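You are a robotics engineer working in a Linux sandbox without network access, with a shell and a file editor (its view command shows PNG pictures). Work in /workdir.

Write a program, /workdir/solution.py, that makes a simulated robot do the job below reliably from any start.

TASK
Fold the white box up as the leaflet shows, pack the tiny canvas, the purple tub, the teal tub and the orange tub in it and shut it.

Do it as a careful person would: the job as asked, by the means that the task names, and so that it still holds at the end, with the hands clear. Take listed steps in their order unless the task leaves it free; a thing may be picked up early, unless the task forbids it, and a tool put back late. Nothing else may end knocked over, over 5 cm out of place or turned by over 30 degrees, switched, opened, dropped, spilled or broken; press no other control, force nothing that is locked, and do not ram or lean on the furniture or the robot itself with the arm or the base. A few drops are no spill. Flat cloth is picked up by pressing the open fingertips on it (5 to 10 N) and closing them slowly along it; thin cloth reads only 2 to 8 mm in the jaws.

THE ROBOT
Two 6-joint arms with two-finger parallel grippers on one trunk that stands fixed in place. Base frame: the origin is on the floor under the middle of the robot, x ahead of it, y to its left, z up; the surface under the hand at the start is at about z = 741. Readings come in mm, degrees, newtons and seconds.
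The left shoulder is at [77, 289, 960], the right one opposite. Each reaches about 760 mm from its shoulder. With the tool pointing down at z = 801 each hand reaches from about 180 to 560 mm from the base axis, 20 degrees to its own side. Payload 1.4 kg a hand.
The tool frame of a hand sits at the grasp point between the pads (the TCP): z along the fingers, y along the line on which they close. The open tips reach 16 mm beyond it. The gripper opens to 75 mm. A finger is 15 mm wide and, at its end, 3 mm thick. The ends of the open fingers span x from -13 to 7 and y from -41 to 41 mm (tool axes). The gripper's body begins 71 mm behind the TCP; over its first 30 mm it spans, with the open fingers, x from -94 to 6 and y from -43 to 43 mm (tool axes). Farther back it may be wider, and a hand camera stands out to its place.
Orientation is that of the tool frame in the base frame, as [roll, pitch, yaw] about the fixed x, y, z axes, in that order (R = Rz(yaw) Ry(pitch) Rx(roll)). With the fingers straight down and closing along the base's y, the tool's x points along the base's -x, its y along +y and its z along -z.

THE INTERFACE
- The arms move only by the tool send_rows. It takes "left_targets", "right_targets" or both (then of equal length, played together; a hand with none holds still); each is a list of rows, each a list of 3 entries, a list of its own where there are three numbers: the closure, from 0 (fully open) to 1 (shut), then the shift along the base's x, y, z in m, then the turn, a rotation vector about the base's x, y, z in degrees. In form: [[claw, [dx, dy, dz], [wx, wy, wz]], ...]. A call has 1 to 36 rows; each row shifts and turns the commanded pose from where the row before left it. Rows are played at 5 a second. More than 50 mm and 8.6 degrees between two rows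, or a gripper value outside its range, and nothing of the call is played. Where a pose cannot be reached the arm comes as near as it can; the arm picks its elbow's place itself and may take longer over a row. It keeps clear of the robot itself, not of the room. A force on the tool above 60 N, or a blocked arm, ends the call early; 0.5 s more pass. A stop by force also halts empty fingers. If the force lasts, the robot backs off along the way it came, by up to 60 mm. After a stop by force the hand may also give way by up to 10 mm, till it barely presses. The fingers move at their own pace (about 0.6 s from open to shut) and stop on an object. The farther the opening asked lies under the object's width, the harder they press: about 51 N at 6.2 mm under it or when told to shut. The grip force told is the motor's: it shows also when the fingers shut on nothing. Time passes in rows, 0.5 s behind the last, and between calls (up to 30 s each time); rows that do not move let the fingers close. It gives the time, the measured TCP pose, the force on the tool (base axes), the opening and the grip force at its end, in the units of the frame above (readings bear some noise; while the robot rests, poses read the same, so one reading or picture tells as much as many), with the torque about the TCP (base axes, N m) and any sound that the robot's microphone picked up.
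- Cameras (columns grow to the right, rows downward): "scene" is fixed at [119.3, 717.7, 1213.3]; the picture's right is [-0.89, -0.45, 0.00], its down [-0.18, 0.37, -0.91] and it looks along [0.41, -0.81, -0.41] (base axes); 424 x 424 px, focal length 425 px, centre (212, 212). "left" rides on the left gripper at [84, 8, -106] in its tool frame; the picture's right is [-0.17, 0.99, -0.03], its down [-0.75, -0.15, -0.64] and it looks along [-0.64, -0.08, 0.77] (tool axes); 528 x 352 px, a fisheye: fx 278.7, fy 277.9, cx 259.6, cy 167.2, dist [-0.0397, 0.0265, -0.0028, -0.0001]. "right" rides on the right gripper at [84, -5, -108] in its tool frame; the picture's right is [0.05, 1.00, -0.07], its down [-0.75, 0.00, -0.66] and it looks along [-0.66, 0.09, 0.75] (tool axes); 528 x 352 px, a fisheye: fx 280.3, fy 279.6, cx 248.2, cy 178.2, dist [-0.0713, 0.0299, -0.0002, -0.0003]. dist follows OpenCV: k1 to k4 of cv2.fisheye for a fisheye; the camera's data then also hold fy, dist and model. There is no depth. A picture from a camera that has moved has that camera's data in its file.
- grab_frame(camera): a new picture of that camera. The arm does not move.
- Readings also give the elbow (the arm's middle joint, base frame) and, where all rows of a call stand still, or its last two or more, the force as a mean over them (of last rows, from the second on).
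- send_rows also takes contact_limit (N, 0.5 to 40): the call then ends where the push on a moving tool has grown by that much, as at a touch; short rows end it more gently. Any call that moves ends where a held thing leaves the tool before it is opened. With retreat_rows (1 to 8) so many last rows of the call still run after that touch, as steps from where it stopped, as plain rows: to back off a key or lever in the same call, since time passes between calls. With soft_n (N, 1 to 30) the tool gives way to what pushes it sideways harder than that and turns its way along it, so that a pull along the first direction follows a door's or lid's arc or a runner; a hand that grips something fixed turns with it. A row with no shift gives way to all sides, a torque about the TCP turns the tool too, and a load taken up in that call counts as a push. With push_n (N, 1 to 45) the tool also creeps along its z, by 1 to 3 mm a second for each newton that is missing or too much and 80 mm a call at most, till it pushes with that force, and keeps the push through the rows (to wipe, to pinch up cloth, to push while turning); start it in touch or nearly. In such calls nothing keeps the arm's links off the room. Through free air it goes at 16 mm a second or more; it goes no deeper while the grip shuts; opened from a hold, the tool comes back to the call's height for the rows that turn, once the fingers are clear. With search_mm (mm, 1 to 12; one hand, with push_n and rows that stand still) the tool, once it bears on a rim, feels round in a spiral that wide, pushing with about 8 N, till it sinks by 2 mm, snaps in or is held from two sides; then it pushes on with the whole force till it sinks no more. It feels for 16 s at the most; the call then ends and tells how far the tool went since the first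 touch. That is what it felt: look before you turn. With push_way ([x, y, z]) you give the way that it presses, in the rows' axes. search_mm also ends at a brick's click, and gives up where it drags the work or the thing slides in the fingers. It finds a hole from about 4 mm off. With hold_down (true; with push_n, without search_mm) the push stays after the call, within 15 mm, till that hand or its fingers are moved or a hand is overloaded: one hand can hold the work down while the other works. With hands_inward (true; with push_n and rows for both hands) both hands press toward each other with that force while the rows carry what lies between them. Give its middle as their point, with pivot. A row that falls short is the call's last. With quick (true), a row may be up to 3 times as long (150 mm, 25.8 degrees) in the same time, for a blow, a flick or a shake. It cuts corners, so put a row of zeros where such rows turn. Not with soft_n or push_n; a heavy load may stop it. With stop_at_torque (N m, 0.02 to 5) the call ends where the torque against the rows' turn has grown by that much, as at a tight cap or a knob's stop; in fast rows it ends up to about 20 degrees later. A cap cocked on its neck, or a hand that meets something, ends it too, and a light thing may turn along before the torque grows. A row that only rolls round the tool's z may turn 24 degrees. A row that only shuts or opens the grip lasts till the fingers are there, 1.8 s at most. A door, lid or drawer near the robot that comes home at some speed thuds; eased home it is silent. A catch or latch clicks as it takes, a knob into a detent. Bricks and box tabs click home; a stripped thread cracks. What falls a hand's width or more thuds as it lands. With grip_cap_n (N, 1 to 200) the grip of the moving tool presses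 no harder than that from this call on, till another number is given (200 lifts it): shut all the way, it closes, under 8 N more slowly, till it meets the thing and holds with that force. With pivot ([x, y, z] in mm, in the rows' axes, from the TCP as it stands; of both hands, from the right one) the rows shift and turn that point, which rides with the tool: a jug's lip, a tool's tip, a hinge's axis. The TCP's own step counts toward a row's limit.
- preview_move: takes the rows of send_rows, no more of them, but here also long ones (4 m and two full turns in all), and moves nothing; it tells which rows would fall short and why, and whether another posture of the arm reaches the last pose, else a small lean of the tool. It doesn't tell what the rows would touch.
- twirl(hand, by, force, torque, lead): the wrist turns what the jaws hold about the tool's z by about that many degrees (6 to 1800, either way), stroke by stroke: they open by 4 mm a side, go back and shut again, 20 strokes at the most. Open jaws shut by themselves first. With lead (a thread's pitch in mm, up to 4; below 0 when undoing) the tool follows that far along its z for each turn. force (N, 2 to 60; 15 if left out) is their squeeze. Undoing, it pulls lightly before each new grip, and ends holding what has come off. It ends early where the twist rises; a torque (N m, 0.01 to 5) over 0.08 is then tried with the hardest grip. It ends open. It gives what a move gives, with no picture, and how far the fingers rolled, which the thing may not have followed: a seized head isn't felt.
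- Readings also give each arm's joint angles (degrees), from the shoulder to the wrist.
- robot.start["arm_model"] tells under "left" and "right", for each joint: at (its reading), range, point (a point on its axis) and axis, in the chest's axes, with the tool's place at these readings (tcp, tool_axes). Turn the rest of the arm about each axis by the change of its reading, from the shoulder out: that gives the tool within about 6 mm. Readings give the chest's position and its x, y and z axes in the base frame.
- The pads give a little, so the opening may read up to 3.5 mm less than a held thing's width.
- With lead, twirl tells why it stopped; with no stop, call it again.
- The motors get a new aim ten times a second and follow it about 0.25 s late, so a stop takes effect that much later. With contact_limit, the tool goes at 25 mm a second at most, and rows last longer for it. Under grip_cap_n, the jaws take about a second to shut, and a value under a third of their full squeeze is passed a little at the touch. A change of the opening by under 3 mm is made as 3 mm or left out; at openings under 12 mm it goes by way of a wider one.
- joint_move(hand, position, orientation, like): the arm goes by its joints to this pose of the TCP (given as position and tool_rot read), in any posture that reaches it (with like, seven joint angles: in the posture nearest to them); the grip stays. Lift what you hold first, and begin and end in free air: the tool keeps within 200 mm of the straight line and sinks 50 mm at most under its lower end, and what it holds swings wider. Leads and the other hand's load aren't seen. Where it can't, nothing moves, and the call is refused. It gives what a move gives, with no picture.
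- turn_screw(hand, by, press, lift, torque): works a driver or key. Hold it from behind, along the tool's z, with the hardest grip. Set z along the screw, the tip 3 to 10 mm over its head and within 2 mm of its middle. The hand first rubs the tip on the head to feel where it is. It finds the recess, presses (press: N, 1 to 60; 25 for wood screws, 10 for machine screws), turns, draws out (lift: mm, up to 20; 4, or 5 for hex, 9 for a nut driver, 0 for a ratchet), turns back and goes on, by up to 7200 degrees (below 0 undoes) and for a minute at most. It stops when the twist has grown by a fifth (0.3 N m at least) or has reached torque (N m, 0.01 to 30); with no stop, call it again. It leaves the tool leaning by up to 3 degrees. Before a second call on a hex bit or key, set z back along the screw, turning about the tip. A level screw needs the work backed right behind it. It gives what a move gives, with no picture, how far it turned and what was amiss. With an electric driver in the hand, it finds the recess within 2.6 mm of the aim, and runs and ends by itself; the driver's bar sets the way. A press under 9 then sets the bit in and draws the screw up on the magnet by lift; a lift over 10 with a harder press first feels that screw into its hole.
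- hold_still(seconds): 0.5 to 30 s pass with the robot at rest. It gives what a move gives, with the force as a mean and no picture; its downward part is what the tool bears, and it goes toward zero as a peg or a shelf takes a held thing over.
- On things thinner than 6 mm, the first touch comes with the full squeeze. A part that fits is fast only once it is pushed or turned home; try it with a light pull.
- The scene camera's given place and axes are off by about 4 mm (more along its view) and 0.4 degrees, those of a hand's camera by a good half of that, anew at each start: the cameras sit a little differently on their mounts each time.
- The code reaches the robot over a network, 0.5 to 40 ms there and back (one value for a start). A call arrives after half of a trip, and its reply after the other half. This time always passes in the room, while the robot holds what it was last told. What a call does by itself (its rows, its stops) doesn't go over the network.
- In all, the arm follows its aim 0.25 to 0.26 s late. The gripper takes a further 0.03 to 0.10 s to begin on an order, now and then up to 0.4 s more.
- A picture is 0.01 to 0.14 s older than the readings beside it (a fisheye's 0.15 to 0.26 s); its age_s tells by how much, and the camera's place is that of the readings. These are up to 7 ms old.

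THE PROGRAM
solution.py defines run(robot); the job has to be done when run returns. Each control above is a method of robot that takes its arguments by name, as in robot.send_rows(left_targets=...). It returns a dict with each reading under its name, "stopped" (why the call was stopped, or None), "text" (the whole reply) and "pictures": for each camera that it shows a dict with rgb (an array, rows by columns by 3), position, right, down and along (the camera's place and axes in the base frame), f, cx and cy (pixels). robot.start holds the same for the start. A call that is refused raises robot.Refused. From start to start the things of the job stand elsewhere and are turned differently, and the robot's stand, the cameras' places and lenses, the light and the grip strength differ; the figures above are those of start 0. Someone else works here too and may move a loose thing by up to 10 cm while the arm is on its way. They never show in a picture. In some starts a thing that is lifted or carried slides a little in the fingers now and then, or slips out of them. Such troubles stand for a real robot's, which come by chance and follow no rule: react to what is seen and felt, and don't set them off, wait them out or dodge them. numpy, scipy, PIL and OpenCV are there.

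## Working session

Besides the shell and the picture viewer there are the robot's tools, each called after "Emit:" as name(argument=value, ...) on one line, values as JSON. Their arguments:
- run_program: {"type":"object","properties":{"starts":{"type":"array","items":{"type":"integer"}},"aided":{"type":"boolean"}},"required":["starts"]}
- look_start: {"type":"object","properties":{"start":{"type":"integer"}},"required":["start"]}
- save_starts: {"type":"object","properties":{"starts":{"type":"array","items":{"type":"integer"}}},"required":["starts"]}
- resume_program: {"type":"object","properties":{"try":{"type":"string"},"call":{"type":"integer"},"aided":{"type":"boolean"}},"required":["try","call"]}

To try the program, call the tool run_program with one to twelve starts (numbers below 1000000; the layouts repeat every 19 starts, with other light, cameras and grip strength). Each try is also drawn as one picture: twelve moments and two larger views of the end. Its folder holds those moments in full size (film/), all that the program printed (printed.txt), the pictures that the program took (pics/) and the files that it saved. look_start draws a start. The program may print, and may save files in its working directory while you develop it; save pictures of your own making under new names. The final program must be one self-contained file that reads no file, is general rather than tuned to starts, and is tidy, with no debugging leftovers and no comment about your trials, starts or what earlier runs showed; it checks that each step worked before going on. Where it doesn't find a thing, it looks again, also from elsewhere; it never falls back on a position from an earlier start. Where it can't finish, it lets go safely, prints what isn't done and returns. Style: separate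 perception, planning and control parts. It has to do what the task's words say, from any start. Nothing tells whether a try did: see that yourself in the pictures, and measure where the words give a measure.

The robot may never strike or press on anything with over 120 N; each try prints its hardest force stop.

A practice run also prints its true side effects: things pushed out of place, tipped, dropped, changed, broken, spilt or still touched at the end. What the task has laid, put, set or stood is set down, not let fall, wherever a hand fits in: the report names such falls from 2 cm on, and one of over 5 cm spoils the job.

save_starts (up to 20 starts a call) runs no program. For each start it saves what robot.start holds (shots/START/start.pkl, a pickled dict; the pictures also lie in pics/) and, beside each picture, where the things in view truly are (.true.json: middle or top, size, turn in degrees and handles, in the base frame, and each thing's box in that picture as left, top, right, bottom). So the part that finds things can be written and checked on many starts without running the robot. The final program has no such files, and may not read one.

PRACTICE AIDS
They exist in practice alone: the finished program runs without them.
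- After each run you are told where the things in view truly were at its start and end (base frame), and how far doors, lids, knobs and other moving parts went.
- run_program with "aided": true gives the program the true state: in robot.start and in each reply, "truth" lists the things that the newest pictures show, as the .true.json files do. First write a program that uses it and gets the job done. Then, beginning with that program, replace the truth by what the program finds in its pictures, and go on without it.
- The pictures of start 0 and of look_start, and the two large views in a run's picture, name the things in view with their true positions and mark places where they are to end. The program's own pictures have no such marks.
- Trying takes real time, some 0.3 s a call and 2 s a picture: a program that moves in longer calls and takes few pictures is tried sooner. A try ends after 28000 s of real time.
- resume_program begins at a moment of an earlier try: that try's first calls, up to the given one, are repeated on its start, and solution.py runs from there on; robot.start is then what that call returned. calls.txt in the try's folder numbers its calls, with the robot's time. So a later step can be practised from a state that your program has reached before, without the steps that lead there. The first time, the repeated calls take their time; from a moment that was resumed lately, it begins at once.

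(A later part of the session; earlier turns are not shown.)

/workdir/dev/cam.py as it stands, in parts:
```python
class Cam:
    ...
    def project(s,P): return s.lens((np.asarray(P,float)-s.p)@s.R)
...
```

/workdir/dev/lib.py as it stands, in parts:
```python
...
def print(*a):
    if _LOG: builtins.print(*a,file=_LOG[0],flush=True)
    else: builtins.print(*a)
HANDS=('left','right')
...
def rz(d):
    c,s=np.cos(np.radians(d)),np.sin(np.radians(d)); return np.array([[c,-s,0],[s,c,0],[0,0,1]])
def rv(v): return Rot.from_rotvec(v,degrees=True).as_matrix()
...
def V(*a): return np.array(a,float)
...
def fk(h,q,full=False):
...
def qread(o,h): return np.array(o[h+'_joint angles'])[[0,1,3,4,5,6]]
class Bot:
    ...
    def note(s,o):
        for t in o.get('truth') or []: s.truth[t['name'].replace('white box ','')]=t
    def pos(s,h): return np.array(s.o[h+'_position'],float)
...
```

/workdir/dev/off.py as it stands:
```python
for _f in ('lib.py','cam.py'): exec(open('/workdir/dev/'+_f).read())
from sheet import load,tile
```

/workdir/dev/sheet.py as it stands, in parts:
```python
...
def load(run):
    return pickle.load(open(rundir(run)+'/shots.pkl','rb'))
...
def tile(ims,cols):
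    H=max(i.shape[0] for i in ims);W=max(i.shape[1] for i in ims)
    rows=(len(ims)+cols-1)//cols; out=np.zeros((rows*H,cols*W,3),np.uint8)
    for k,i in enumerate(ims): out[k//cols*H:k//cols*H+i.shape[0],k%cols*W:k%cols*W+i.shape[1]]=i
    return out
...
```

View /workdir/v/s.png

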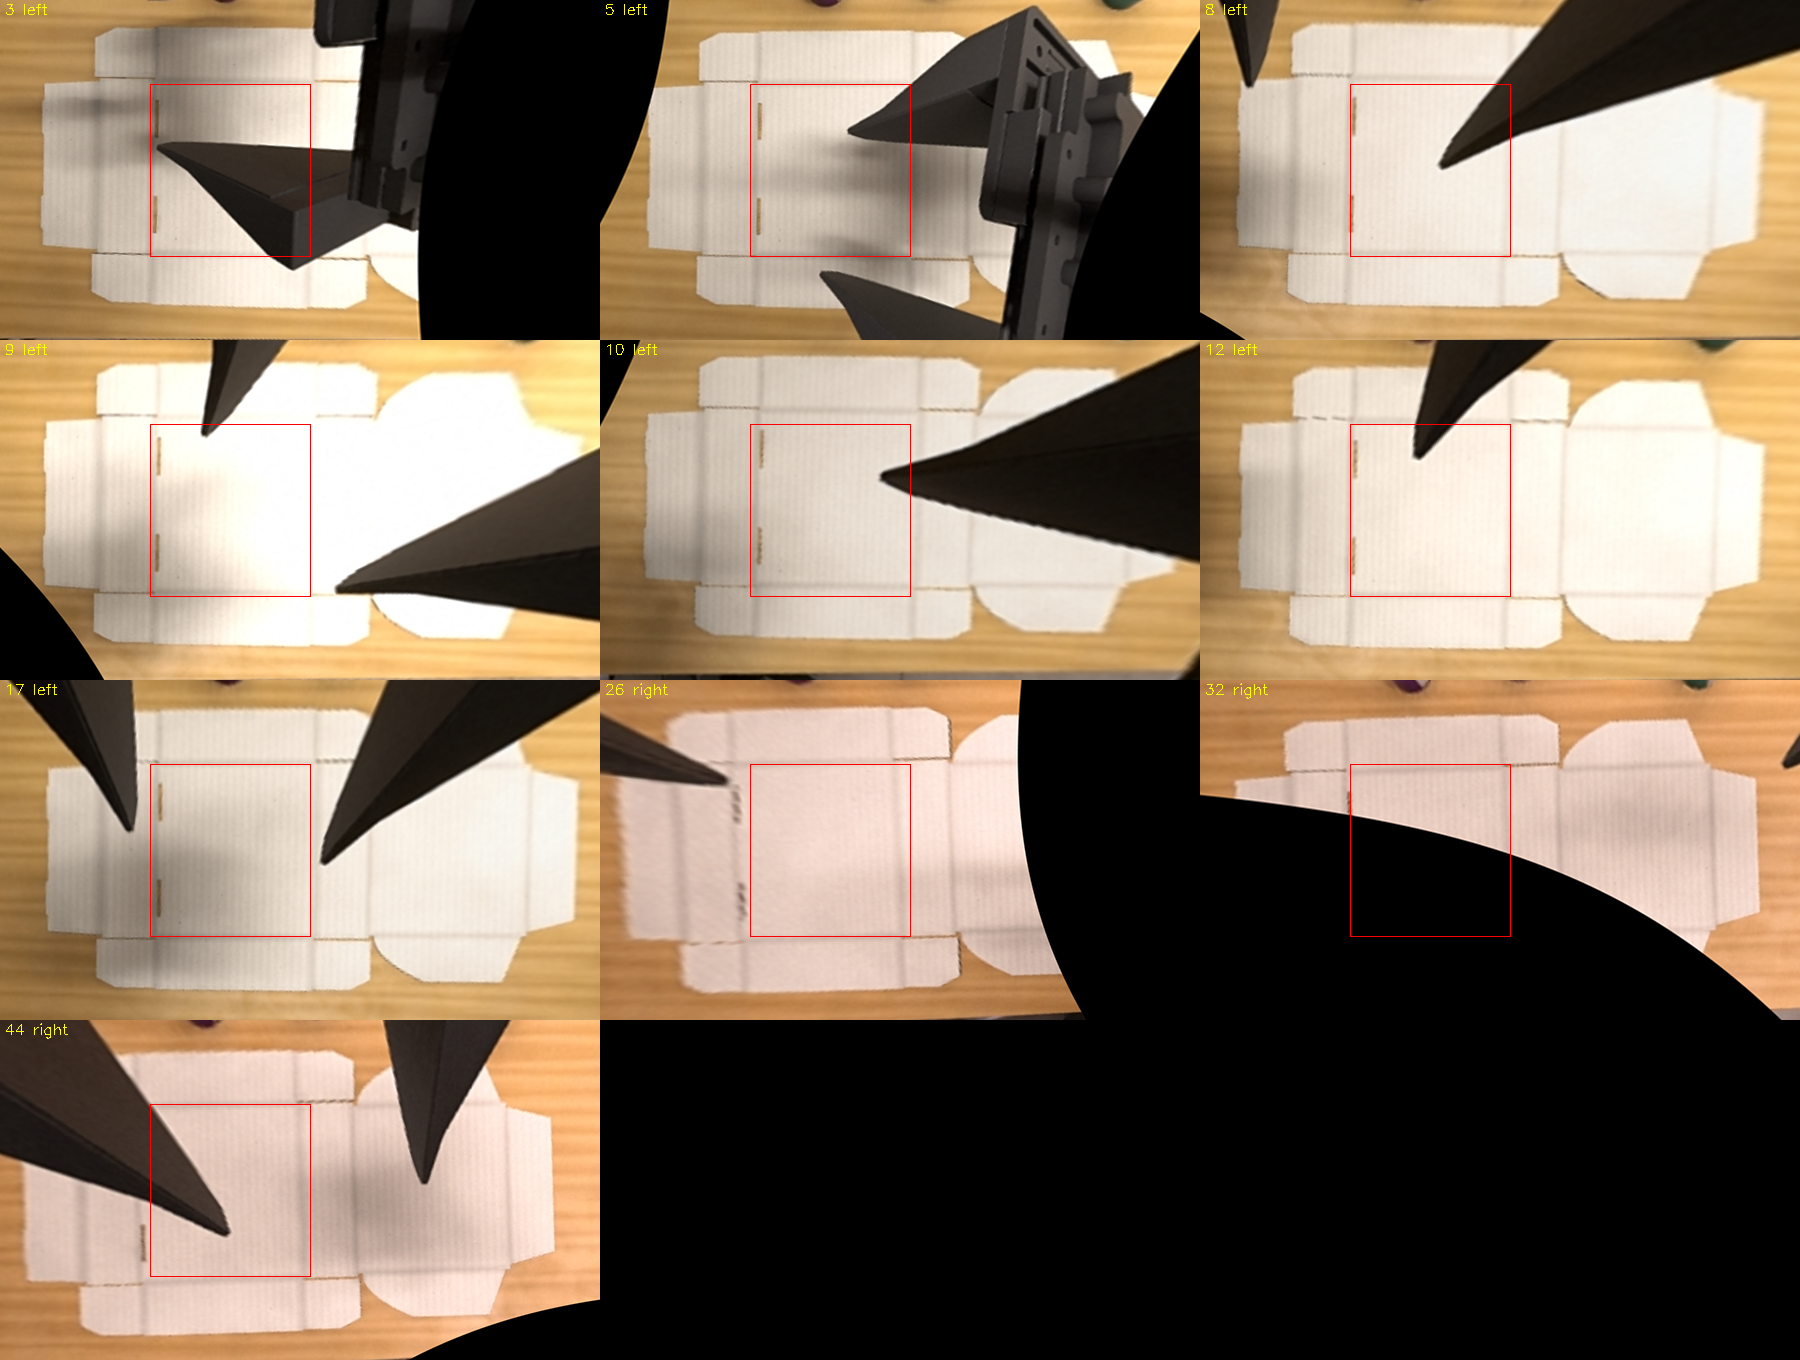

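```bash
cd /workdir/dev; cat > fit0.py <<'EOF'
from scipy.optimize import least_squares
from scipy import ndimage
HALF=[(0,-186),(29,-186),(31,-188.5),(64,-188.5),(66,-186),(81.5,-186),(81.5,-138),None,(90,-135),(128,-135),(138,-117),(138,114),(128,132),(100,132),None,(95,140),(110,153),(121,168),(128,185),(128,266),(86,279),None,(77,288),(68,329),(0,329)]
def outline(half=None,step=5.0):
    half=half or HALF; P=[];N=[];I=[]
    for k,(a,b) in enumerate(zip(half,half[1:])):
        if a is None or b is None: continue
        a,b=V(*a),V(*b); L=np.linalg.norm(b-a)
        if L<6: continue
        n=max(1,int(round((L-4)/step))); d=(b-a)/L
        for t in 2+(np.arange(n)+.5)/n*(L-4):
            for s in (1,-1): P.append([s*(a+d*t)[0],(a+d*t)[1],0]); N.append([s*d[1],-d[0],0]); I.append(k)
    return np.array(P),np.array(N),np.array(I)
def find_edges(cam,L,P,N,reach):
    uv=cam.project(P); T=np.cross(N,[0,0,1.]); t=cam.project(P+T)-uv; n=np.c_[t[:,1],-t[:,0]]; n/=np.linalg.norm(n,axis=1,keepdims=True)+1e-9
    n*=np.sign(np.sum(n*(cam.project(P+N)-uv),1))[:,None]
    s=np.arange(-reach-4,reach+4.01,0.5); m=(uv[:,None]+s[None,:,None]*n[:,None]).astype(np.float32)
    prof=cv2.remap(L,m[...,0],m[...,1],cv2.INTER_LINEAR,borderValue=(0,0,0))
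    lg=np.log(prof+4); ch=lg[...,0]-lg[...,2]; br=prof.max(-1)
    k=6; ins=slice(0,-2*k); out=slice(2*k,None)
    ok=(br[:,ins]>70)&(br[:,out]>60)&(ch[:,out]-ch[:,ins]>0.2)
    g=(prof[:,k-1:-k-1,2]-prof[:,k+1:len(s)-k+1,2])/(prof[:,ins,2]+10)
    sc=np.where(ok,g,0); j=np.clip(sc.argmax(1),1,sc.shape[1]-2); i=np.arange(len(P))
    a,b,c=g[i,j-1],g[i,j],g[i,j+1]
    off=s[k:-k][j]+0.5*np.clip(0.5*(a-c)/np.minimum(a-2*b+c,-1e-6),-1,1)
    good=(sc[i,j]>0.06)&(((P-cam.p)@cam.R)[:,2]>20)
    return good,uv+off[:,None]*n,n
def fit_view(pic,c0,R0,half=None,reaches=(25,12,6,3,3)):
    cam=Cam(pic); L=cv2.GaussianBlur(cam.rgb.astype(np.float32),(0,0),0.7)
    P,N,I=outline(half); P=P@R0.T+c0; N=N@R0.T
    P=P+np.where(np.sum((cam.p-P)*N,1)>0,0.0,1.0)[:,None]*V(0,0,1)
    p0,Rc=cam.p.copy(),cam.R.copy(); x=np.zeros(6)
    def put(x): cam.p=p0+x[:3]; cam.R=rv(x[3:])@Rc
    for reach in reaches:
        g,uv,n=find_edges(cam,L,P,N,reach)
        if g.sum()<20: return None
        def res(x):
            put(x); return np.r_[np.sum((cam.project(P[g])-uv[g])*n[g],1),x[:3]/60,x[3:]/20]
        r=least_squares(res,x,loss='cauchy',f_scale=max(0.5,reach/6)); x=r.x; put(x)
    e=r.fun[:-6]; cov=np.linalg.inv(r.jac.T@r.jac)*0.3**2
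    mm=np.sum((cam.project(P[g]+N[g])-cam.project(P[g]))*n[g],1)
    return dict(cam=cam,x=x,n=g.sum(),rms=np.median(abs(e))*1.48,sd=np.sqrt(np.diag(cov)),P=P[g],uv=uv[g],nn=n[g],e=e,emm=-e/mm,idx=np.nonzero(g)[0])
def true_box(T):
    t=T['white box']; c=V(*t['centre']); 
    loc={'right back ear':(111.8,105),'right lid wing':(103.1,211.3),'back wall':(0,105.7),'right side':(112.1,0),'right front ear':(111.7,-106.5),'lid':(0,207.9),'front wall':(0,-105.8),'wall top':(0,-134),'inner wall':(0,-162),'lid flap':(0,305.8),'white box':(0,0)}
    for k in list(loc):
        if 'right' in k: loc[k.replace('right','left')]=(-loc[k][0],loc[k][1])
    A=np.array([loc[k] for k in loc if k in T]);B=np.array([T[k]['centre'][:2] for k in loc if k in T])
    a,b=A-A.mean(0),B-B.mean(0); y=np.degrees(np.arctan2(np.sum(a[:,0]*b[:,1]-a[:,1]*b[:,0]),np.sum(a*b)))
    c[:2]=B.mean(0)-rz(y)[:2,:2]@A.mean(0); return c,y
EOF
echo "exec(open('/workdir/dev/fit0.py').read())" >> off.py
cat > t1.py <<'EOF'
from off import *
ims=[];E={}
for run in ('4:0','4:11','4:3'):
    S=load(run); c0,y=true_box(S[-1]['truth']); R=rz(y); print(c0,y)
    for k,s in enumerate(S):
        if s['cam']=='scene': continue
        f=fit_view(s['pic'],c0,R)
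        if f is None: continue
        if run=='4:0' and k%2: print(k,s['cam'],f['n'],round(f['rms'],2),f['x'],f['sd'],f['x'][3:]@Rot.from_euler('xyz',s['o'][s['cam']+'_tool_rot'],degrees=True).as_matrix())
        if f['rms']<1 and f['n']>80:
            for i,e in zip(f['idx'],f['emm']): E.setdefault(i//2,[]).append(e)
            if run=='4:0':
                u,v=np.meshgrid(np.arange(-200,340,1/3),np.arange(-150,150,1/3)); c=f['cam']
                P=np.stack([v,u,np.ones_like(u)],-1)@R.T+c0; m=c.project(P).astype(np.float32)
                im=cv2.remap(c.rgb[:,:,2],m[...,0],m[...,1],cv2.INTER_CUBIC).astype(np.float16); r=cv2.remap(c.rgb[:,:,0],m[...,0],m[...,1],cv2.INTER_LINEAR)
                im[cv2.erode(r,np.ones((5,5)))<75]=np.nan; ims.append(im)
im=np.nan_to_num(np.nanmedian(np.array(ims),0)).astype(np.uint8); im=cv2.cvtColor(im,cv2.COLOR_GRAY2BGR)
for p in HALF:
    if p: cv2.circle(im,(int((p[1]+200)*3),int((p[0]+150)*3)),3,(0,0,255),-1)
cv2.imwrite('../v/s.png',im)
P,N,I=outline()
for k in sorted(set(I)): print(HALF[k],HALF[k+1],np.array([np.median(E.get(i//2,[0])) for i in np.nonzero(I==k)[0][::2]]))
EOF
python3 t1.py 2>&1 | grep -v Warn
```

```text
[418.7  14.1 742. ] -178.41277759016756
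1 left 78 0.35 [  5.9 -10.   -7.3   2.7  -1.4   1.4] [1.1 0.3 0.2 0.1 0.2 0.1] [ 0.7 -2.6 -1.9]
3 left 154 0.55 [-8.9 -0.7 -2.1 -0.1 -2.2  1.3] [1.2 0.7 0.5 0.1 0.2 0.1] [-1.6  0.2 -2. ]
5 left 240 0.36 [-9.6 -3.7 -6.2  0.3 -1.6  1.6] [0.4 0.3 0.5 0.  0.1 0. ] [-1.6 -0.9 -1.4]
7 left 185 0.25 [-2.4  2.3  0.1 -0.1 -0.5  1.6] [1.3 0.4 0.4 0.1 0.2 0. ] [-0.2  0.5 -1.6]
9 left 244 0.33 [-9.7 -5.8 -6.4  0.6 -1.9  1.5] [0.7 0.4 0.8 0.1 0.1 0. ] [-1.3 -1.7 -1.3]
11 left 147 0.47 [-0.7 -5.8 -6.   0.3 -1.5  1.5] [0.6 0.9 0.3 0.1 0.1 0.1] [ 0.6 -1.5 -1.4]
13 left 102 0.4 [-1.2  7.7 -5.5 -0.5  0.1  2. ] [0.8 0.6 0.8 0.1 0.3 0.1] [-0.3 -0.3 -2. ]
15 left 126 0.41 [-3.2 -4.3 -7.3  1.  -2.1  1.5] [0.5 0.3 0.1 0.  0.1 0. ] [ 1.4 -1.9 -1.4]
17 left 161 0.41 [-0.1 -9.3 -0.5  1.2  0.1  1.8] [0.3 0.1 0.4 0.  0.1 0. ] [-0.9 -1.2 -1.6]
19 left 197 0.39 [-13.2  -3.8  -6.6   0.1  -2.3   1.8] [0.9 0.4 0.5 0.  0.1 0. ] [-1.7 -1.5 -1.8]
21 left 182 0.39 [-8.   1.  -2.3  0.3 -1.   1.7] [0.3 0.1 0.2 0.  0.1 0. ] [-1.4  0.4 -1.3]
23 right 126 0.37 [7.5 1.3 3.7 0.  2.8 0.1] [0.5 0.2 0.3 0.  0.1 0.1] [ 2.  2. -0.]
25 right 190 0.44 [ 2.9 -0.5  3.1  0.6  1.1 -0.5] [0.3 0.1 0.1 0.  0.1 0. ] [-1.   0.7  0.4]
27 right 215 0.44 [ 0.3  0.1  0.2 -0.5  1.7 -0.1] [0.8 0.6 0.6 0.1 0.1 0. ] [-1.5  1.  -0. ]
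29 right 152 0.5 [ 1.5 -3.1 -2.3 -0.   1.8  0.3] [0.4 0.2 0.2 0.  0.1 0. ] [-1.8  0.   0.2]
31 right 156 0.4 [ 0.5 -1.3 -2.6 -0.7  1.7  0.3] [0.7 0.2 0.2 0.  0.1 0. ] [-1.5  1.  -0.3]
33 right 129 0.39 [-15.1 -12.7  -2.7   2.   -0.8   1.4] [3.2 1.6 1.5 0.2 0.5 0.1] [-1.9  1.2 -1.3]
35 right 125 0.46 [-0.9 -6.8 -2.3  0.3  0.9 -0.3] [1.1 0.3 0.1 0.1 0.2 0.1] [-0.9 -0.   0.1]
37 right 182 0.43 [ 0.6 -4.  -2.5  0.6  1.5  0.1] [0.5 0.2 0.2 0.  0.1 0. ] [-1.4 -0.7  0. ]
39 right 145 0.42 [  9.3 -13.4   0.5  -1.1   2.9   1.3] [0.8 0.9 0.7 0.1 0.2 0.1] [-1.6  2.2 -1.9]
41 right 99 0.27 [ 6.9 -2.1 -4.8 -0.9  1.9  0.5] [0.5 0.4 0.3 0.1 0.1 0.1] [-1.9 -1.   0.1]
43 right 134 0.52 [ 4.2 -3.  -5.3 -1.5  1.7  0.5] [0.6 0.3 0.4 0.1 0.1 0. ] [-2.1  0.8 -0.8]
[379.4 136.  748. ] -178.39029601505854
[321.8 -56.6 735. ] -162.2921474442099
(0, -186) (29, -186) [0.1 0.1 0.1 0.1 0.1]
(31, -188.5) (64, -188.5) [-0.4 -0.4 -0.3 -0.3 -0.3 -0.4]
(66, -186) (81.5, -186) [0.1 0.1]
(81.5, -186) (81.5, -138) [-0.5 -0.2  0.1  0.4  0.7  0.9  1.2  1.5  1.7]
(90, -135) (128, -135) [1.3 1.3 1.3 1.3 1.3 1.2 1.3]
(128, -135) (138, -117) [-0.7 -0.9 -1.2]
(138, -117) (138, 114) [-1.4 -1.3 -1.3 -1.3 -1.3 -1.3 -1.3 -0.7 -0.   0.1  0.1  0.1  0.1  0.1  0.1  0.1  0.1  0.1  0.1  0.1  0.1  0.1  0.1  0.1  0.1  0.2  0.2  0.1  0.1  0.2  0.2  0.2  0.3  0.3  0.2  0.2  0.2  0.1 -1.  -1.1 -1.  -0.9 -1.
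 -0.9 -0.8]
(138, 114) (128, 132) [-0.9 -0.7 -0.5]
(128, 132) (100, 132) [0.5 0.5 0.5 0.5 0.5]
(95, 140) (110, 153) [0.8 0.8 0.1]
(110, 153) (121, 168) [-0.5 -0.7 -1.1]
(121, 168) (128, 185) [-1.1 -0.7 -0.3]
(128, 185) (128, 266) [ 0.1  0.1  0.1  0.1  0.2  0.1  0.2  0.2  0.2  0.2  0.2  0.2  0.2  0.2 -0.1]
(128, 266) (86, 279) [-3.3 -3.  -2.5 -2.2 -1.9 -1.5 -1.  -0.9]
(77, 288) (68, 329) [ 0.6  0.4  0.2  0.1 -0.2 -0.4 -0.5 -0.8]
(68, 329) (0, 329) [0.2 0.2 0.2 0.1 0.1 0.2 0.1 0.1 0.1 0.1 0.1 0.1 0.1]
```

View /workdir/v/s.png

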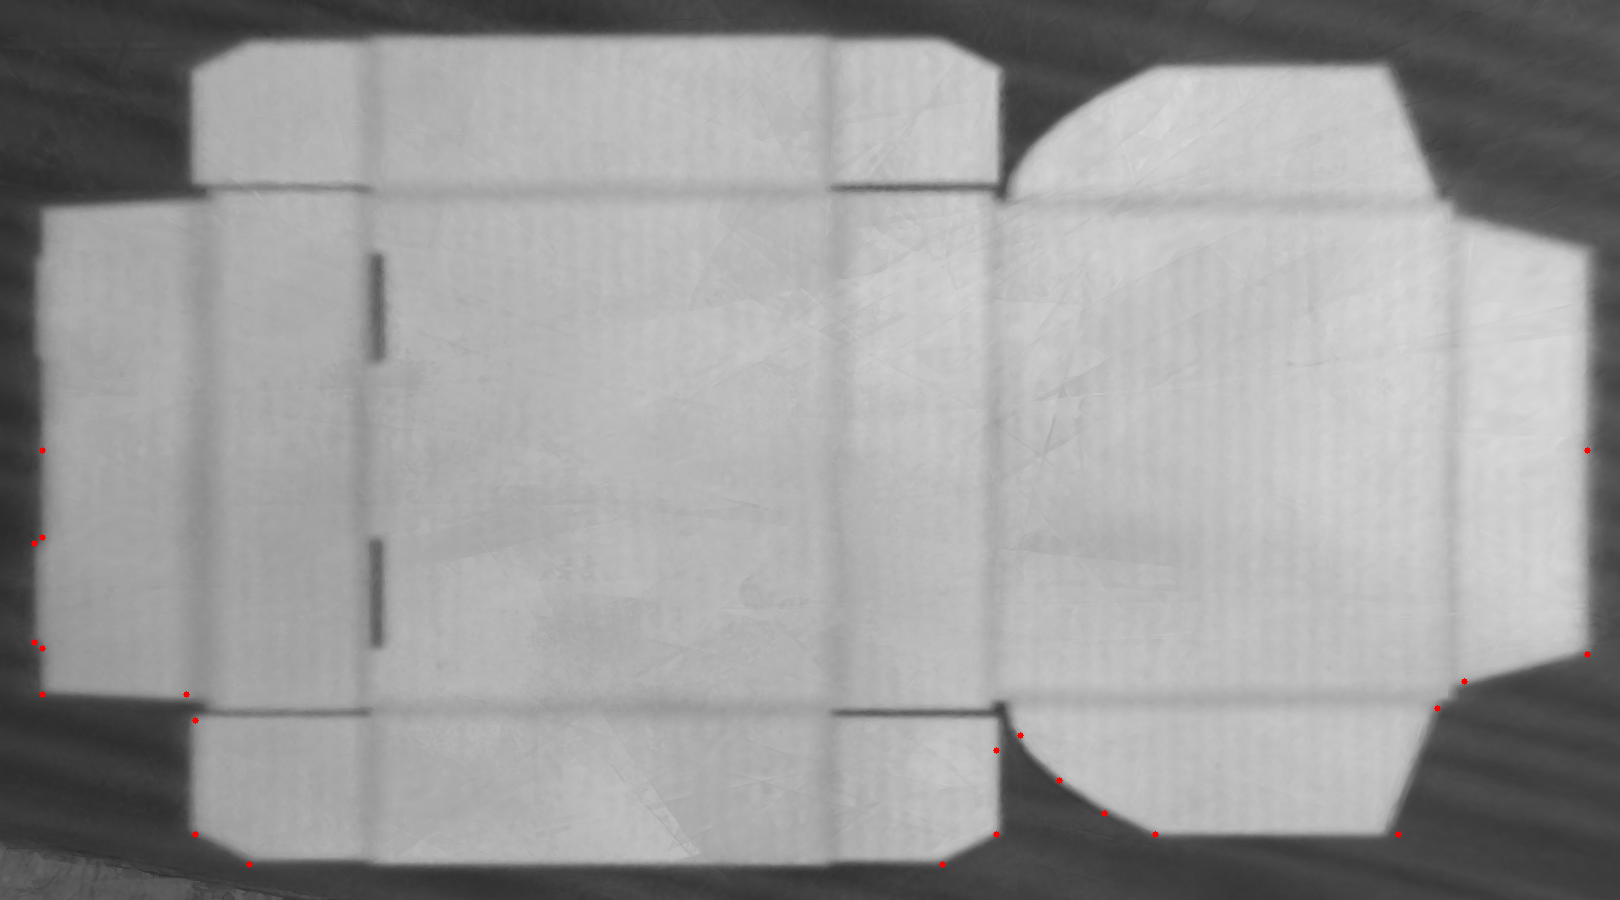

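```bash
cd /workdir/dev; python3 - <<'EOF'
s=open('fit0.py').read()
import re
s=re.sub(r"HALF=\[.*\]\n","HALF=[(0,-186),(29,-186),(31,-188),(64,-188),(66,-186),(81,-186),(83.3,-138),None,(90,-136.2),(126.3,-136.2),(136.8,-117),(136.8,-78),(138,-76),(138,76),(136.8,78),(136.8,114.3),(127,132.6),(100,132.6),None,(95,139.2),(110,152.7),(120,168.5),(128,185.5),(128,262.3),(86,278.5),None,(77.8,288),(67.2,329),(0,329)]\n",s,1)
s=s.replace("return dict(cam=cam,x=x,","return dict(cam=cam,x=x,cov=cov,")
open('fit0.py','w').write(s)
EOF
cat > t2.py <<'EOF'
from off import *
D={}
for run in ('4:0','4:11','4:3'):
    S=load(run); c0,y=true_box(S[-1]['truth']); R=rz(y)
    for k,s in enumerate(S):
        h=s['cam']
        if h=='scene': continue
        f=fit_view(s['pic'],c0,R)
        if f is None or f['rms']>0.8 or f['n']<70: continue
        D.setdefault((run,h),[]).append(dict(q=qread(s['o'],h),dq=qread(s['o'],h)-qread(S[k-1]['o'],h),x=f['x'],cov=f['cov'],cp=np.array(s['pic']['position']),rms=f['rms']))
pickle.dump(D,open('cal.pkl','wb'))
EOF
python3 t2.py; cat > t3.py <<'EOF'
from off import *
D=pickle.load(open('cal.pkl','rb'))
def cols(h,d):
    p,R,P,A=fk(h,d['q'],True); cp=d['cp']; k=np.pi/180
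    tw=lambda a,pt: np.r_[np.cross(a,cp-pt)*k,a]
    J=[tw(A[i],P[i]) for i in range(6)]
    ms=[(1.3,(P[1]+P[2])/2,1),(1.0,(P[2]+P[3])/2,2),(0.45,(P[3]+P[4])/2,3),(0.4,P[4]+R[:,2]*10,4),(0.7,P[4]+R[:,2]*80,5)]
    tau=[sum(np.cross(c-P[i],V(0,0,-9.81*m))@A[i] for m,c,j in ms if j>=i)/1000 for i in range(6)]
    d['tau']=np.array(tau)
    return dict(off=J,sag=[J[i]*tau[i] for i in (1,2,3,4)],tilt=[tw(V(1,0,0),P[0]),tw(V(0,1,0),P[0])],base=[np.r_[e,0,0,0] for e in np.eye(3)],
      mt=[np.r_[R[:,i],0,0,0] for i in range(3)],mr=[np.r_[0,0,0,R[:,i]] for i in range(3)],play=[J[i]*np.sign(d['dq'][i]) for i in range(6)],gplay=[J[i]*np.tanh(tau[i]/0.1) for i in (3,4)],
      gain=[J[i]*(d['q'][i]-[20,40,90,50,90,0][i])/100 for i in range(6)],len=[np.r_[(P[i+1]-P[i])/np.linalg.norm(P[i+1]-P[i]),0,0,0] for i in (1,2,3)])
np.set_printoptions(precision=2)
import sys
for keys in eval(sys.argv[1]):
    print(keys)
    for (run,h),ds in D.items():
        C=[cols(h,d) for d in ds]; As=[np.array(sum([c[k] for k in keys],[])).T for c in C]
        Ws=[np.linalg.inv(np.linalg.cholesky(d['cov']*4+np.diag([.3,.3,.3,.05,.05,.05])**2)) for d in ds]; w=np.ones(len(ds))
        for it in range(5):
            x=np.linalg.lstsq(np.vstack([u*W@A for u,W,A in zip(w,Ws,As)]+[np.eye(As[0].shape[1])*0.2]),np.concatenate([u*W@d['x'] for u,W,d in zip(w,Ws,ds)]+[np.zeros(As[0].shape[1])]),rcond=None)[0]
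            r=np.array([d['x']-A@x for A,d in zip(As,ds)]); chi=np.array([np.linalg.norm(W@e) for W,e in zip(Ws,r)]); w=1/np.sqrt(1+(chi/np.median(chi)/1.5)**4)
        tip=np.array([e[:3]+np.cross(np.radians(e[3:]),fk(h,d['q'])[0]-d['cp']) for e,d in zip(r,ds)])
        i=0;out=''
        for k in keys: n=len(C[0][k]); out+=f' {k}{x[i:i+n]}'; i+=n
        print(' ',run,h,len(ds),'chi %.1f'%np.median(chi),np.median(abs(tip),0)*1.48,np.median(abs(r[:,3:]),0)*1.48,out if len(sys.argv)>2 else '')
EOF
python3 t3.py "[['off'],['off','mt','mr'],['off','mt','mr','sag'],['off','mt','mr','sag','play'],['off','mt','mr','sag','gplay'],['off','mt','mr','sag','gain'],['off','mt','mr','sag','tilt','base'],['off','mt','mr','sag','len']]"
```

```text
['off']
  4:0 left 22 chi 8.1 [2.77 2.14 1.13] [0.24 0.77 0.15] 
  4:0 right 22 chi 9.4 [2.19 2.63 2.39] [0.3  0.37 0.3 ] 
  4:11 left 22 chi 15.4 [4.7  4.44 1.93] [0.29 0.45 0.31] 
  4:11 right 22 chi 7.4 [1.7  0.98 1.44] [0.24 0.29 0.22] 
  4:3 left 22 chi 11.5 [3.83 2.62 1.24] [0.22 0.49 0.21] 
  4:3 right 21 chi 14.6 [4.18 5.5  4.86] [0.67 0.44 0.24] 
['off', 'mt', 'mr']
  4:0 left 22 chi 5.7 [1.94 1.48 1.2 ] [0.17 0.42 0.18] 
  4:0 right 22 chi 8.1 [1.62 1.98 1.78] [0.21 0.4  0.31] 
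  4:11 left 22 chi 8.0 [1.42 2.18 1.98] [0.19 0.3  0.21] 
  4:11 right 22 chi 6.4 [1.39 1.1  1.49] [0.23 0.36 0.23] 
  4:3 left 22 chi 5.9 [1.84 1.34 1.21] [0.15 0.42 0.25] 
  4:3 right 21 chi 9.8 [3.45 3.57 3.13] [0.45 0.88 0.25] 
['off', 'mt', 'mr', 'sag']
  4:0 left 22 chi 4.1 [1.47 1.63 0.76] [0.18 0.31 0.17] 
  4:0 right 22 chi 6.0 [1.28 1.57 1.51] [0.15 0.21 0.3 ] 
  4:11 left 22 chi 7.4 [0.99 2.16 1.25] [0.27 0.32 0.22] 
  4:11 right 22 chi 5.2 [1.17 1.05 1.26] [0.17 0.3  0.26] 
  4:3 left 22 chi 4.4 [1.08 1.05 0.91] [0.18 0.39 0.22] 
  4:3 right 21 chi 8.2 [1.91 4.65 1.85] [0.45 0.53 0.22] 
['off', 'mt', 'mr', 'sag', 'play']
  4:0 left 22 chi 3.6 [1.87 1.12 0.74] [0.16 0.36 0.12] 
  4:0 right 22 chi 5.2 [0.89 1.64 0.89] [0.18 0.24 0.19] 
  4:11 left 22 chi 6.1 [0.85 1.76 1.07] [0.25 0.39 0.13] 
  4:11 right 22 chi 5.3 [0.9  1.01 1.23] [0.14 0.25 0.26] 
  4:3 left 22 chi 3.6 [1.33 1.06 0.89] [0.19 0.39 0.17] 
  4:3 right 21 chi 7.2 [1.74 3.49 1.54] [0.39 0.45 0.2 ] 
['off', 'mt', 'mr', 'sag', 'gplay']
  4:0 left 22 chi 3.9 [1.57 1.6  0.8 ] [0.17 0.4  0.17] 
  4:0 right 22 chi 6.2 [1.08 1.62 1.63] [0.18 0.24 0.29] 
  4:11 left 22 chi 6.0 [1.19 1.95 1.07] [0.27 0.39 0.18] 
  4:11 right 22 chi 5.3 [1.14 0.97 1.24] [0.16 0.3  0.26] 
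  4:3 left 22 chi 4.4 [0.89 1.03 0.94] [0.21 0.34 0.23] 
  4:3 right 21 chi 8.2 [1.9  4.56 1.87] [0.46 0.57 0.22] 
['off', 'mt', 'mr', 'sag', 'gain']
  4:0 left 22 chi 4.0 [1.49 1.51 0.91] [0.19 0.35 0.17] 
  4:0 right 22 chi 5.2 [1.2  1.25 1.55] [0.13 0.29 0.29] 
  4:11 left 22 chi 6.6 [1.51 1.84 1.44] [0.26 0.31 0.23] 
  4:11 right 22 chi 5.2 [0.92 0.99 1.2 ] [0.14 0.33 0.22] 
  4:3 left 22 chi 4.6 [0.97 1.01 0.92] [0.17 0.35 0.19] 
  4:3 right 21 chi 7.8 [1.73 2.99 1.67] [0.39 0.44 0.24] 
['off', 'mt', 'mr', 'sag', 'tilt', 'base']
  4:0 left 22 chi 3.3 [0.63 1.07 0.95] [0.17 0.4  0.13] 
  4:0 right 22 chi 2.6 [0.57 0.87 0.56] [0.07 0.15 0.22] 
  4:11 left 22 chi 3.2 [0.78 1.16 0.91] [0.1  0.25 0.1 ] 
  4:11 right 22 chi 2.8 [0.72 0.85 0.41] [0.11 0.1  0.12] 
  4:3 left 22 chi 3.7 [1.06 0.92 0.61] [0.17 0.26 0.2 ] 
  4:3 right 21 chi 3.1 [0.6  1.3  0.58] [0.16 0.14 0.21] 
['off', 'mt', 'mr', 'sag', 'len']
  4:0 left 22 chi 4.1 [1.27 1.65 0.65] [0.14 0.42 0.15] 
  4:0 right 22 chi 4.2 [0.96 1.16 1.36] [0.17 0.3  0.29] 
  4:11 left 22 chi 6.2 [1.5  1.8  0.86] [0.14 0.22 0.2 ] 
  4:11 right 22 chi 5.3 [0.91 1.05 1.11] [0.18 0.3  0.26] 
  4:3 left 22 chi 4.3 [1.08 0.92 0.85] [0.18 0.4  0.23] 
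  4:3 right 21 chi 8.1 [1.97 3.32 1.67] [0.32 0.44 0.23] <stdin>:3: DeprecationWarning: 'count' is passed as positional argument
```

```bash
cd /workdir/dev; python3 t3.py "[['off','mt','mr','sag','tilt','base'],['off','mt','mr','sag','tilt','base','play','gplay'],['off','mt','mr','sag','tilt','base','len','gain']]" v; python3 t3.py "[['off','mt','mr','sag','base'],['off','mt','mr','sag','tilt'],['off','mt','mr','base','tilt']]"
```

```text
['off', 'mt', 'mr', 'sag', 'tilt', 'base']
  4:0 left 22 chi 3.3 [0.63 1.07 0.95] [0.17 0.4  0.13]  off[ 0.59 -0.87  0.61 -0.65  0.76  2.47] mt[ 1.82 -1.25  3.06] mr[-0.04 -0.4   0.21] sag[0.06 0.01 0.72 1.03] tilt[ 0.05 -0.78] base[-0.03  1.22 -4.3 ]
  4:0 right 22 chi 2.6 [0.57 0.87 0.56] [0.07 0.15 0.22]  off[-0.43  1.39 -0.73  1.93 -1.54  0.29] mt[1.03 0.68 1.35] mr[ 0.23 -0.13 -0.85] sag[0.   0.   0.75 0.79] tilt[-0.31 -1.02] base[ 5.16 -0.36 -0.41]
  4:11 left 22 chi 3.2 [0.78 1.16 0.91] [0.1  0.25 0.1 ]  off[ 0.17 -0.37  0.94  1.13  0.08  1.5 ] mt[-4.31 -1.09 -3.22] mr[ 0.09 -0.11  0.91] sag[0.05 0.03 0.51 0.13] tilt[-0.05 -1.23] base[ 7.94  0.23 -8.07]
  4:11 right 22 chi 2.8 [0.72 0.85 0.41] [0.11 0.1  0.12]  off[-0.05  0.01  0.33 -0.01 -0.32  1.54] mt[1.4  0.75 0.55] mr[-0.02 -0.06  0.68] sag[ 0.05 -0.06  0.82  0.88] tilt[-0.59 -0.71] base[-0.31 -0.25  0.39]
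  4:3 left 22 chi 3.7 [1.06 0.92 0.61] [0.17 0.26 0.2 ]  off[ 0.23 -0.11  0.23 -1.39 -0.57  0.79] mt[-2.87 -1.77 -0.05] mr[ 0.05 -0.24 -0.08] sag[0.03 0.06 0.65 0.47] tilt[ 0.11 -0.65] base[-2.3   1.65 -0.56]
  4:3 right 21 chi 3.1 [0.6  1.3  0.58] [0.16 0.14 0.21]  off[-0.81  0.85 -0.34 -2.44 -1.85  0.36] mt[ 2.59 -0.25 -4.06] mr[-0.39 -0.02 -0.13] sag[0.01 0.03 0.59 1.08] tilt[-0.35 -1.01] base[-12.3    0.63   1.17]
['off', 'mt', 'mr', 'sag', 'tilt', 'base', 'play', 'gplay']
  4:0 left 22 chi 2.8 [0.74 0.81 0.63] [0.14 0.35 0.09]  off[ 0.58 -1.12  0.53 -0.62  0.76  2.55] mt[ 1.87 -0.97  2.31] mr[-0.04 -0.44  0.32] sag[ 0.08  0.04  0.78 -0.33] tilt[ 0.08 -0.74] base[ 0.2   0.84 -5.08] play[-0.06 -0.03  0.01 -0.02 -0.05  0.  ] gplay[-0.05  0.22]
  4:0 right 22 chi 2.1 [0.59 0.74 0.41] [0.06 0.18 0.17]  off[-0.47  1.34 -0.97  1.92 -1.48  0.29] mt[0.71 0.71 1.3 ] mr[ 0.19 -0.13 -0.88] sag[0.01 0.04 0.35 0.31] tilt[-0.3  -0.99] base[ 4.7 -0.5 -0.7] play[-0.07 -0.04 -0.01  0.    0.    0.01] gplay[0.14 0.09]
  4:11 left 22 chi 2.8 [0.84 1.22 0.89] [0.11 0.19 0.14]  off[ 0.17 -0.25  0.84  1.23  0.14  1.57] mt[-4.43 -0.98 -2.77] mr[ 0.13 -0.15  0.95] sag[ 0.05  0.02  0.6  -3.11] tilt[-0.16 -1.29] base[ 7.54  0.61 -8.15] play[-0.1  -0.01  0.01  0.01 -0.04 -0.02] gplay[-0.03  0.53]
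  4:11 right 22 chi 2.7 [0.77 0.9  0.38] [0.08 0.1  0.11]  off[-0.1   0.25 -0.01 -0.08 -0.31  1.49] mt[1.45 0.88 0.48] mr[-0.03 -0.04  0.69] sag[ 0.04 -0.    0.53  0.57] tilt[-0.52 -0.76] base[-0.83 -0.25  0.89] play[-0.01  0.    0.03  0.03 -0.04 -0.04] gplay[0.11 0.06]
  4:3 left 22 chi 2.7 [0.92 0.7  0.43] [0.15 0.18 0.14]  off[ 0.11 -0.19  0.02 -1.45 -0.45  0.9 ] mt[-2.87 -1.25 -0.19] mr[ 0.09 -0.21  0.15] sag[ 0.04  0.1   0.61 -0.08] tilt[ 0.07 -0.5 ] base[-2.9   0.98 -0.21] play[-0.05 -0.02 -0.   -0.   -0.05 -0.09] gplay[0.01 0.07]
  4:3 right 21 chi 3.1 [0.69 1.39 0.47] [0.18 0.14 0.18]  off[-0.84  0.83 -0.14 -2.39 -1.85  0.33] mt[ 2.64 -0.14 -4.05] mr[-0.37 -0.03 -0.12] sag[ 0.01 -0.02  0.55  0.96] tilt[-0.33 -1.01] base[-12.3    0.72   1.05] play[-0.01 -0.05 -0.02  0.03 -0.01  0.03] gplay[0.05 0.02]
['off', 'mt', 'mr', 'sag', 'tilt', 'base', 'len', 'gain']
  4:0 left 22 chi 2.5 [0.64 0.91 0.62] [0.08 0.26 0.11]  off[ 0.62 -0.64 -0.14 -0.29  0.73  2.44] mt[ 1.54 -1.09  0.69] mr[-0.02 -0.35  0.2 ] sag[0.02 0.03 0.71 2.42] tilt[ 0.33 -0.47] base[ 2.92 -0.48 -7.34] len[-3.76 -3.37 -1.52] gain[ 0.11  1.16  0.98  0.47  1.98 -0.11]
  4:0 right 22 chi 2.8 [0.5  0.82 0.5 ] [0.09 0.2  0.27]  off[-0.41  1.21 -1.13  1.92 -1.56  0.33] mt[1.   0.67 1.32] mr[ 0.26 -0.11 -0.87] sag[0.06 0.01 0.6  1.74] tilt[-0.29 -1.06] base[ 4.47 -0.83 -0.53] len[ 0.17 -0.57 -0.75] gain[-0.17 -0.7   0.4   0.22  0.91  0.03]
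  4:11 left 22 chi 2.9 [0.88 0.86 0.96] [0.1  0.27 0.13]  off[ 0.09  0.69 -0.02  1.33  0.09  1.37] mt[-4.51 -0.99 -3.63] mr[ 0.13 -0.06  0.89] sag[-0.02  0.08  0.66  2.52] tilt[ 0.01 -1.17] base[ 7.83 -0.6  -6.5 ] len[-2.69 -1.53  0.25] gain[-0.09  0.98  0.38  0.14  2.49 -0.13]
  4:11 right 22 chi 2.6 [0.89 0.7  0.46] [0.09 0.11 0.11]  off[ 0.02 -0.22  0.43 -0.39 -0.32  1.59] mt[1.51 0.76 1.73] mr[ 0.01 -0.08  0.66] sag[ 0.13 -0.07  0.81  0.52] tilt[-0.41 -0.9 ] base[-2.63 -2.56  2.26] len[ 1.71  1.77 -0.99] gain[-0.28 -1.33 -0.07  0.32 -0.52  0.06]
  4:3 left 22 chi 3.5 [1.29 0.78 0.5 ] [0.16 0.31 0.18]  off[ 0.2  -0.13 -0.24 -1.3  -0.57  0.7 ] mt[-2.88 -1.8  -0.48] mr[ 0.08 -0.23 -0.13] sag[0.06 0.03 0.69 1.26] tilt[ 0.28 -0.53] base[-1.56  0.54 -2.03] len[-2.51 -2.22 -2.82] gain[ 0.02  0.02  0.61  0.51  0.86 -0.11]
  4:3 right 21 chi 3.3 [0.61 1.11 0.78] [0.24 0.14 0.2 ]  off[-0.77  0.33  1.02 -2.87 -1.85  0.16] mt[ 2.89 -0.24 -3.54] mr[-0.43 -0.04  0.1 ] sag[-0.01  0.02  0.62  0.99] tilt[-0.36 -1.  ] base[-12.25   0.68   1.52] len[5.99 2.26 3.57] gain[-0.01  0.03 -0.93 -0.54 -0.09  0.01]
['off', 'mt', 'mr', 'sag', 'base']
  4:0 left 22 chi 3.8 [1.14 1.39 0.58] [0.16 0.28 0.18] 
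  4:0 right 22 chi 4.8 [1.02 1.18 1.3 ] [0.22 0.34 0.28] 
  4:11 left 22 chi 5.5 [1.41 1.61 1.06] [0.23 0.6  0.15] 
  4:11 right 22 chi 5.5 [0.88 1.09 1.23] [0.14 0.3  0.26] 
  4:3 left 22 chi 4.3 [0.91 0.87 0.83] [0.15 0.31 0.24] 
  4:3 right 21 chi 6.6 [1.71 1.93 1.48] [0.31 0.27 0.21] 
['off', 'mt', 'mr', 'sag', 'tilt']
  4:0 left 22 chi 3.7 [1.13 1.2  0.93] [0.17 0.38 0.14] 
  4:0 right 22 chi 3.8 [1.04 1.2  0.8 ] [0.13 0.26 0.22] 
  4:11 left 22 chi 5.7 [1.09 1.86 1.49] [0.21 0.66 0.17] 
  4:11 right 22 chi 2.9 [0.69 0.84 0.43] [0.12 0.11 0.12] 
  4:3 left 22 chi 3.9 [1.17 1.01 0.67] [0.2  0.25 0.2 ] 
  4:3 right 21 chi 6.3 [2.2  3.77 1.44] [0.43 0.37 0.27] 
['off', 'mt', 'mr', 'base', 'tilt']
  4:0 left 22 chi 4.2 [1.12 1.47 0.91] [0.17 0.33 0.12] 
  4:0 right 22 chi 4.4 [0.8  1.13 0.74] [0.16 0.38 0.26] 
  4:11 left 22 chi 3.5 [0.89 1.4  1.1 ] [0.17 0.3  0.11] 
  4:11 right 22 chi 4.1 [1.34 0.94 0.56] [0.18 0.28 0.15] 
  4:3 left 22 chi 4.1 [1.02 1.26 0.94] [0.18 0.32 0.2 ] 
  4:3 right 21 chi 4.1 [0.65 1.04 0.81] [0.18 0.3  0.21] 
```

```bash
cd /workdir/dev; python3 - <<'EOF'
s=open('t3.py').read()
s=s.replace("    return dict(off=J,","""    u=lambda v: v/np.linalg.norm(v)
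    def twi(i,e): e=u(e); return [tw(e,P[i]),tw(np.cross(e,A[i]),P[i])]
    M=lambda i: sum(np.cross(c-P[i],V(0,0,-9.81*m)) for m,c,j in ms if j>=i)/1000
    return dict(off=J,tw1=twi(1,P[1]-P[0]),tw2=twi(2,P[2]-P[1]),tw3=twi(3,P[3]-P[2]),tw4=twi(4,A[3]),tw5=twi(5,A[4]),bsag=[tw(M(0),P[0])],wsag=[tw(M(5),P[5])],
      o4=[np.r_[e,0,0,0] for e in (A[3],A[4],np.cross(A[3],A[4]))],""")
open('t3.py','w').write(s)
EOF
python3 t3.py "[['off','mt','mr','sag','tilt','base']+x for x in (['tw1'],['tw2','tw3'],['tw4','tw5'],['bsag'],['o4','len'],['tw1','tw2','tw3','tw4','tw5','o4','len'])]"; python3 - <<'EOF'
from off import *
ims=[]
for i in range(6):
    d=pickle.load(open(f'../shots/{i}/start.pkl','rb'))
    for h in HANDS:
        c=Cam(d['pictures'][h]); p=V(*d[h+'_position']); R=Rot.from_euler('xyz',d[h+'_tool_rot'],degrees=True).as_matrix()
        for s in (-1,1):
            pts=c.project(np.array([[7,s*37.5,16],[7,s*40.5,16],[-6,s*37.5,16],[-6,s*40.5,16]])@R.T+p); m=pts.mean(0).astype(int)
            im=cv2.resize((255*(c.rgb[m[1]-16:m[1]+24,m[0]-16:m[0]+16,::-1]/255.)**0.6).astype(np.uint8),None,fx=6,fy=6,interpolation=cv2.INTER_CUBIC)
            for q in pts: cv2.circle(im,tuple(((q-m+[16.5,16.5])*6).astype(int)),2,(0,0,255),-1)
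            ims.append(im)
cv2.imwrite('../v/s.png',tile(ims,8))
EOF
```

```text
['off', 'mt', 'mr', 'sag', 'tilt', 'base', 'tw1']
  4:0 left 22 chi 3.4 [0.73 1.13 0.85] [0.15 0.37 0.13] 
  4:0 right 22 chi 2.5 [0.69 0.82 0.62] [0.08 0.14 0.19] 
  4:11 left 22 chi 3.3 [0.88 1.1  0.85] [0.07 0.24 0.1 ] 
  4:11 right 22 chi 2.8 [0.64 0.85 0.44] [0.1  0.1  0.14] 
  4:3 left 22 chi 3.4 [1.01 0.93 0.55] [0.17 0.24 0.19] 
  4:3 right 21 chi 3.0 [0.65 1.29 0.58] [0.16 0.16 0.2 ] 
['off', 'mt', 'mr', 'sag', 'tilt', 'base', 'tw2', 'tw3']
  4:0 left 22 chi 3.5 [0.64 1.01 1.04] [0.18 0.37 0.14] 
  4:0 right 22 chi 2.4 [0.6  0.68 0.58] [0.09 0.15 0.22] 
  4:11 left 22 chi 3.2 [1.08 1.13 0.86] [0.12 0.3  0.16] 
  4:11 right 22 chi 2.4 [0.45 0.86 0.42] [0.1  0.13 0.12] 
  4:3 left 22 chi 3.4 [1.13 0.74 0.55] [0.17 0.28 0.17] 
  4:3 right 21 chi 3.3 [0.63 1.22 0.56] [0.22 0.13 0.18] 
['off', 'mt', 'mr', 'sag', 'tilt', 'base', 'tw4', 'tw5']
  4:0 left 22 chi 3.4 [0.86 1.04 0.92] [0.14 0.37 0.12] 
  4:0 right 22 chi 2.5 [0.63 0.91 0.54] [0.09 0.17 0.24] 
  4:11 left 22 chi 3.3 [0.8  1.24 1.04] [0.09 0.25 0.09] 
  4:11 right 22 chi 2.8 [0.71 0.85 0.39] [0.14 0.08 0.12] 
  4:3 left 22 chi 3.6 [1.08 0.9  0.64] [0.16 0.25 0.18] 
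  4:3 right 21 chi 2.8 [0.57 1.33 0.51] [0.2  0.13 0.16] 
['off', 'mt', 'mr', 'sag', 'tilt', 'base', 'bsag']
  4:0 left 22 chi 3.3 [0.64 1.04 0.9 ] [0.17 0.4  0.13] 
  4:0 right 22 chi 2.7 [0.54 0.8  0.61] [0.07 0.21 0.22] 
  4:11 left 22 chi 3.1 [0.83 1.15 0.89] [0.11 0.24 0.1 ] 
  4:11 right 22 chi 2.7 [0.69 0.84 0.42] [0.11 0.09 0.13] 
  4:3 left 22 chi 3.7 [1.06 0.89 0.54] [0.16 0.25 0.2 ] 
  4:3 right 21 chi 3.0 [0.58 1.25 0.6 ] [0.2  0.17 0.19] 
['off', 'mt', 'mr', 'sag', 'tilt', 'base', 'o4', 'len']
  4:0 left 22 chi 2.7 [0.67 0.94 0.5 ] [0.11 0.29 0.1 ] 
  4:0 right 22 chi 2.7 [0.61 0.8  0.55] [0.1  0.19 0.23] 
  4:11 left 22 chi 2.9 [0.98 0.96 1.04] [0.1  0.25 0.1 ] 
  4:11 right 22 chi 2.6 [0.88 0.74 0.4 ] [0.11 0.1  0.12] 
  4:3 left 22 chi 3.7 [0.96 0.87 0.46] [0.17 0.3  0.2 ] 
  4:3 right 21 chi 3.3 [0.85 1.06 0.74] [0.2  0.16 0.18] 
['off', 'mt', 'mr', 'sag', 'tilt', 'base', 'tw1', 'tw2', 'tw3', 'tw4', 'tw5', 'o4', 'len']
  4:0 left 22 chi 2.6 [0.72 0.83 0.57] [0.13 0.27 0.1 ] 
  4:0 right 22 chi 2.2 [0.52 0.8  0.63] [0.07 0.15 0.2 ] 
  4:11 left 22 chi 2.7 [1.02 0.9  0.92] [0.1  0.3  0.15] 
  4:11 right 22 chi 1.7 [0.63 0.54 0.3 ] [0.09 0.14 0.06] 
  4:3 left 22 chi 2.8 [0.96 0.76 0.49] [0.14 0.33 0.15] 
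  4:3 right 21 chi 2.7 [0.56 1.39 0.72] [0.22 0.19 0.16] 
```

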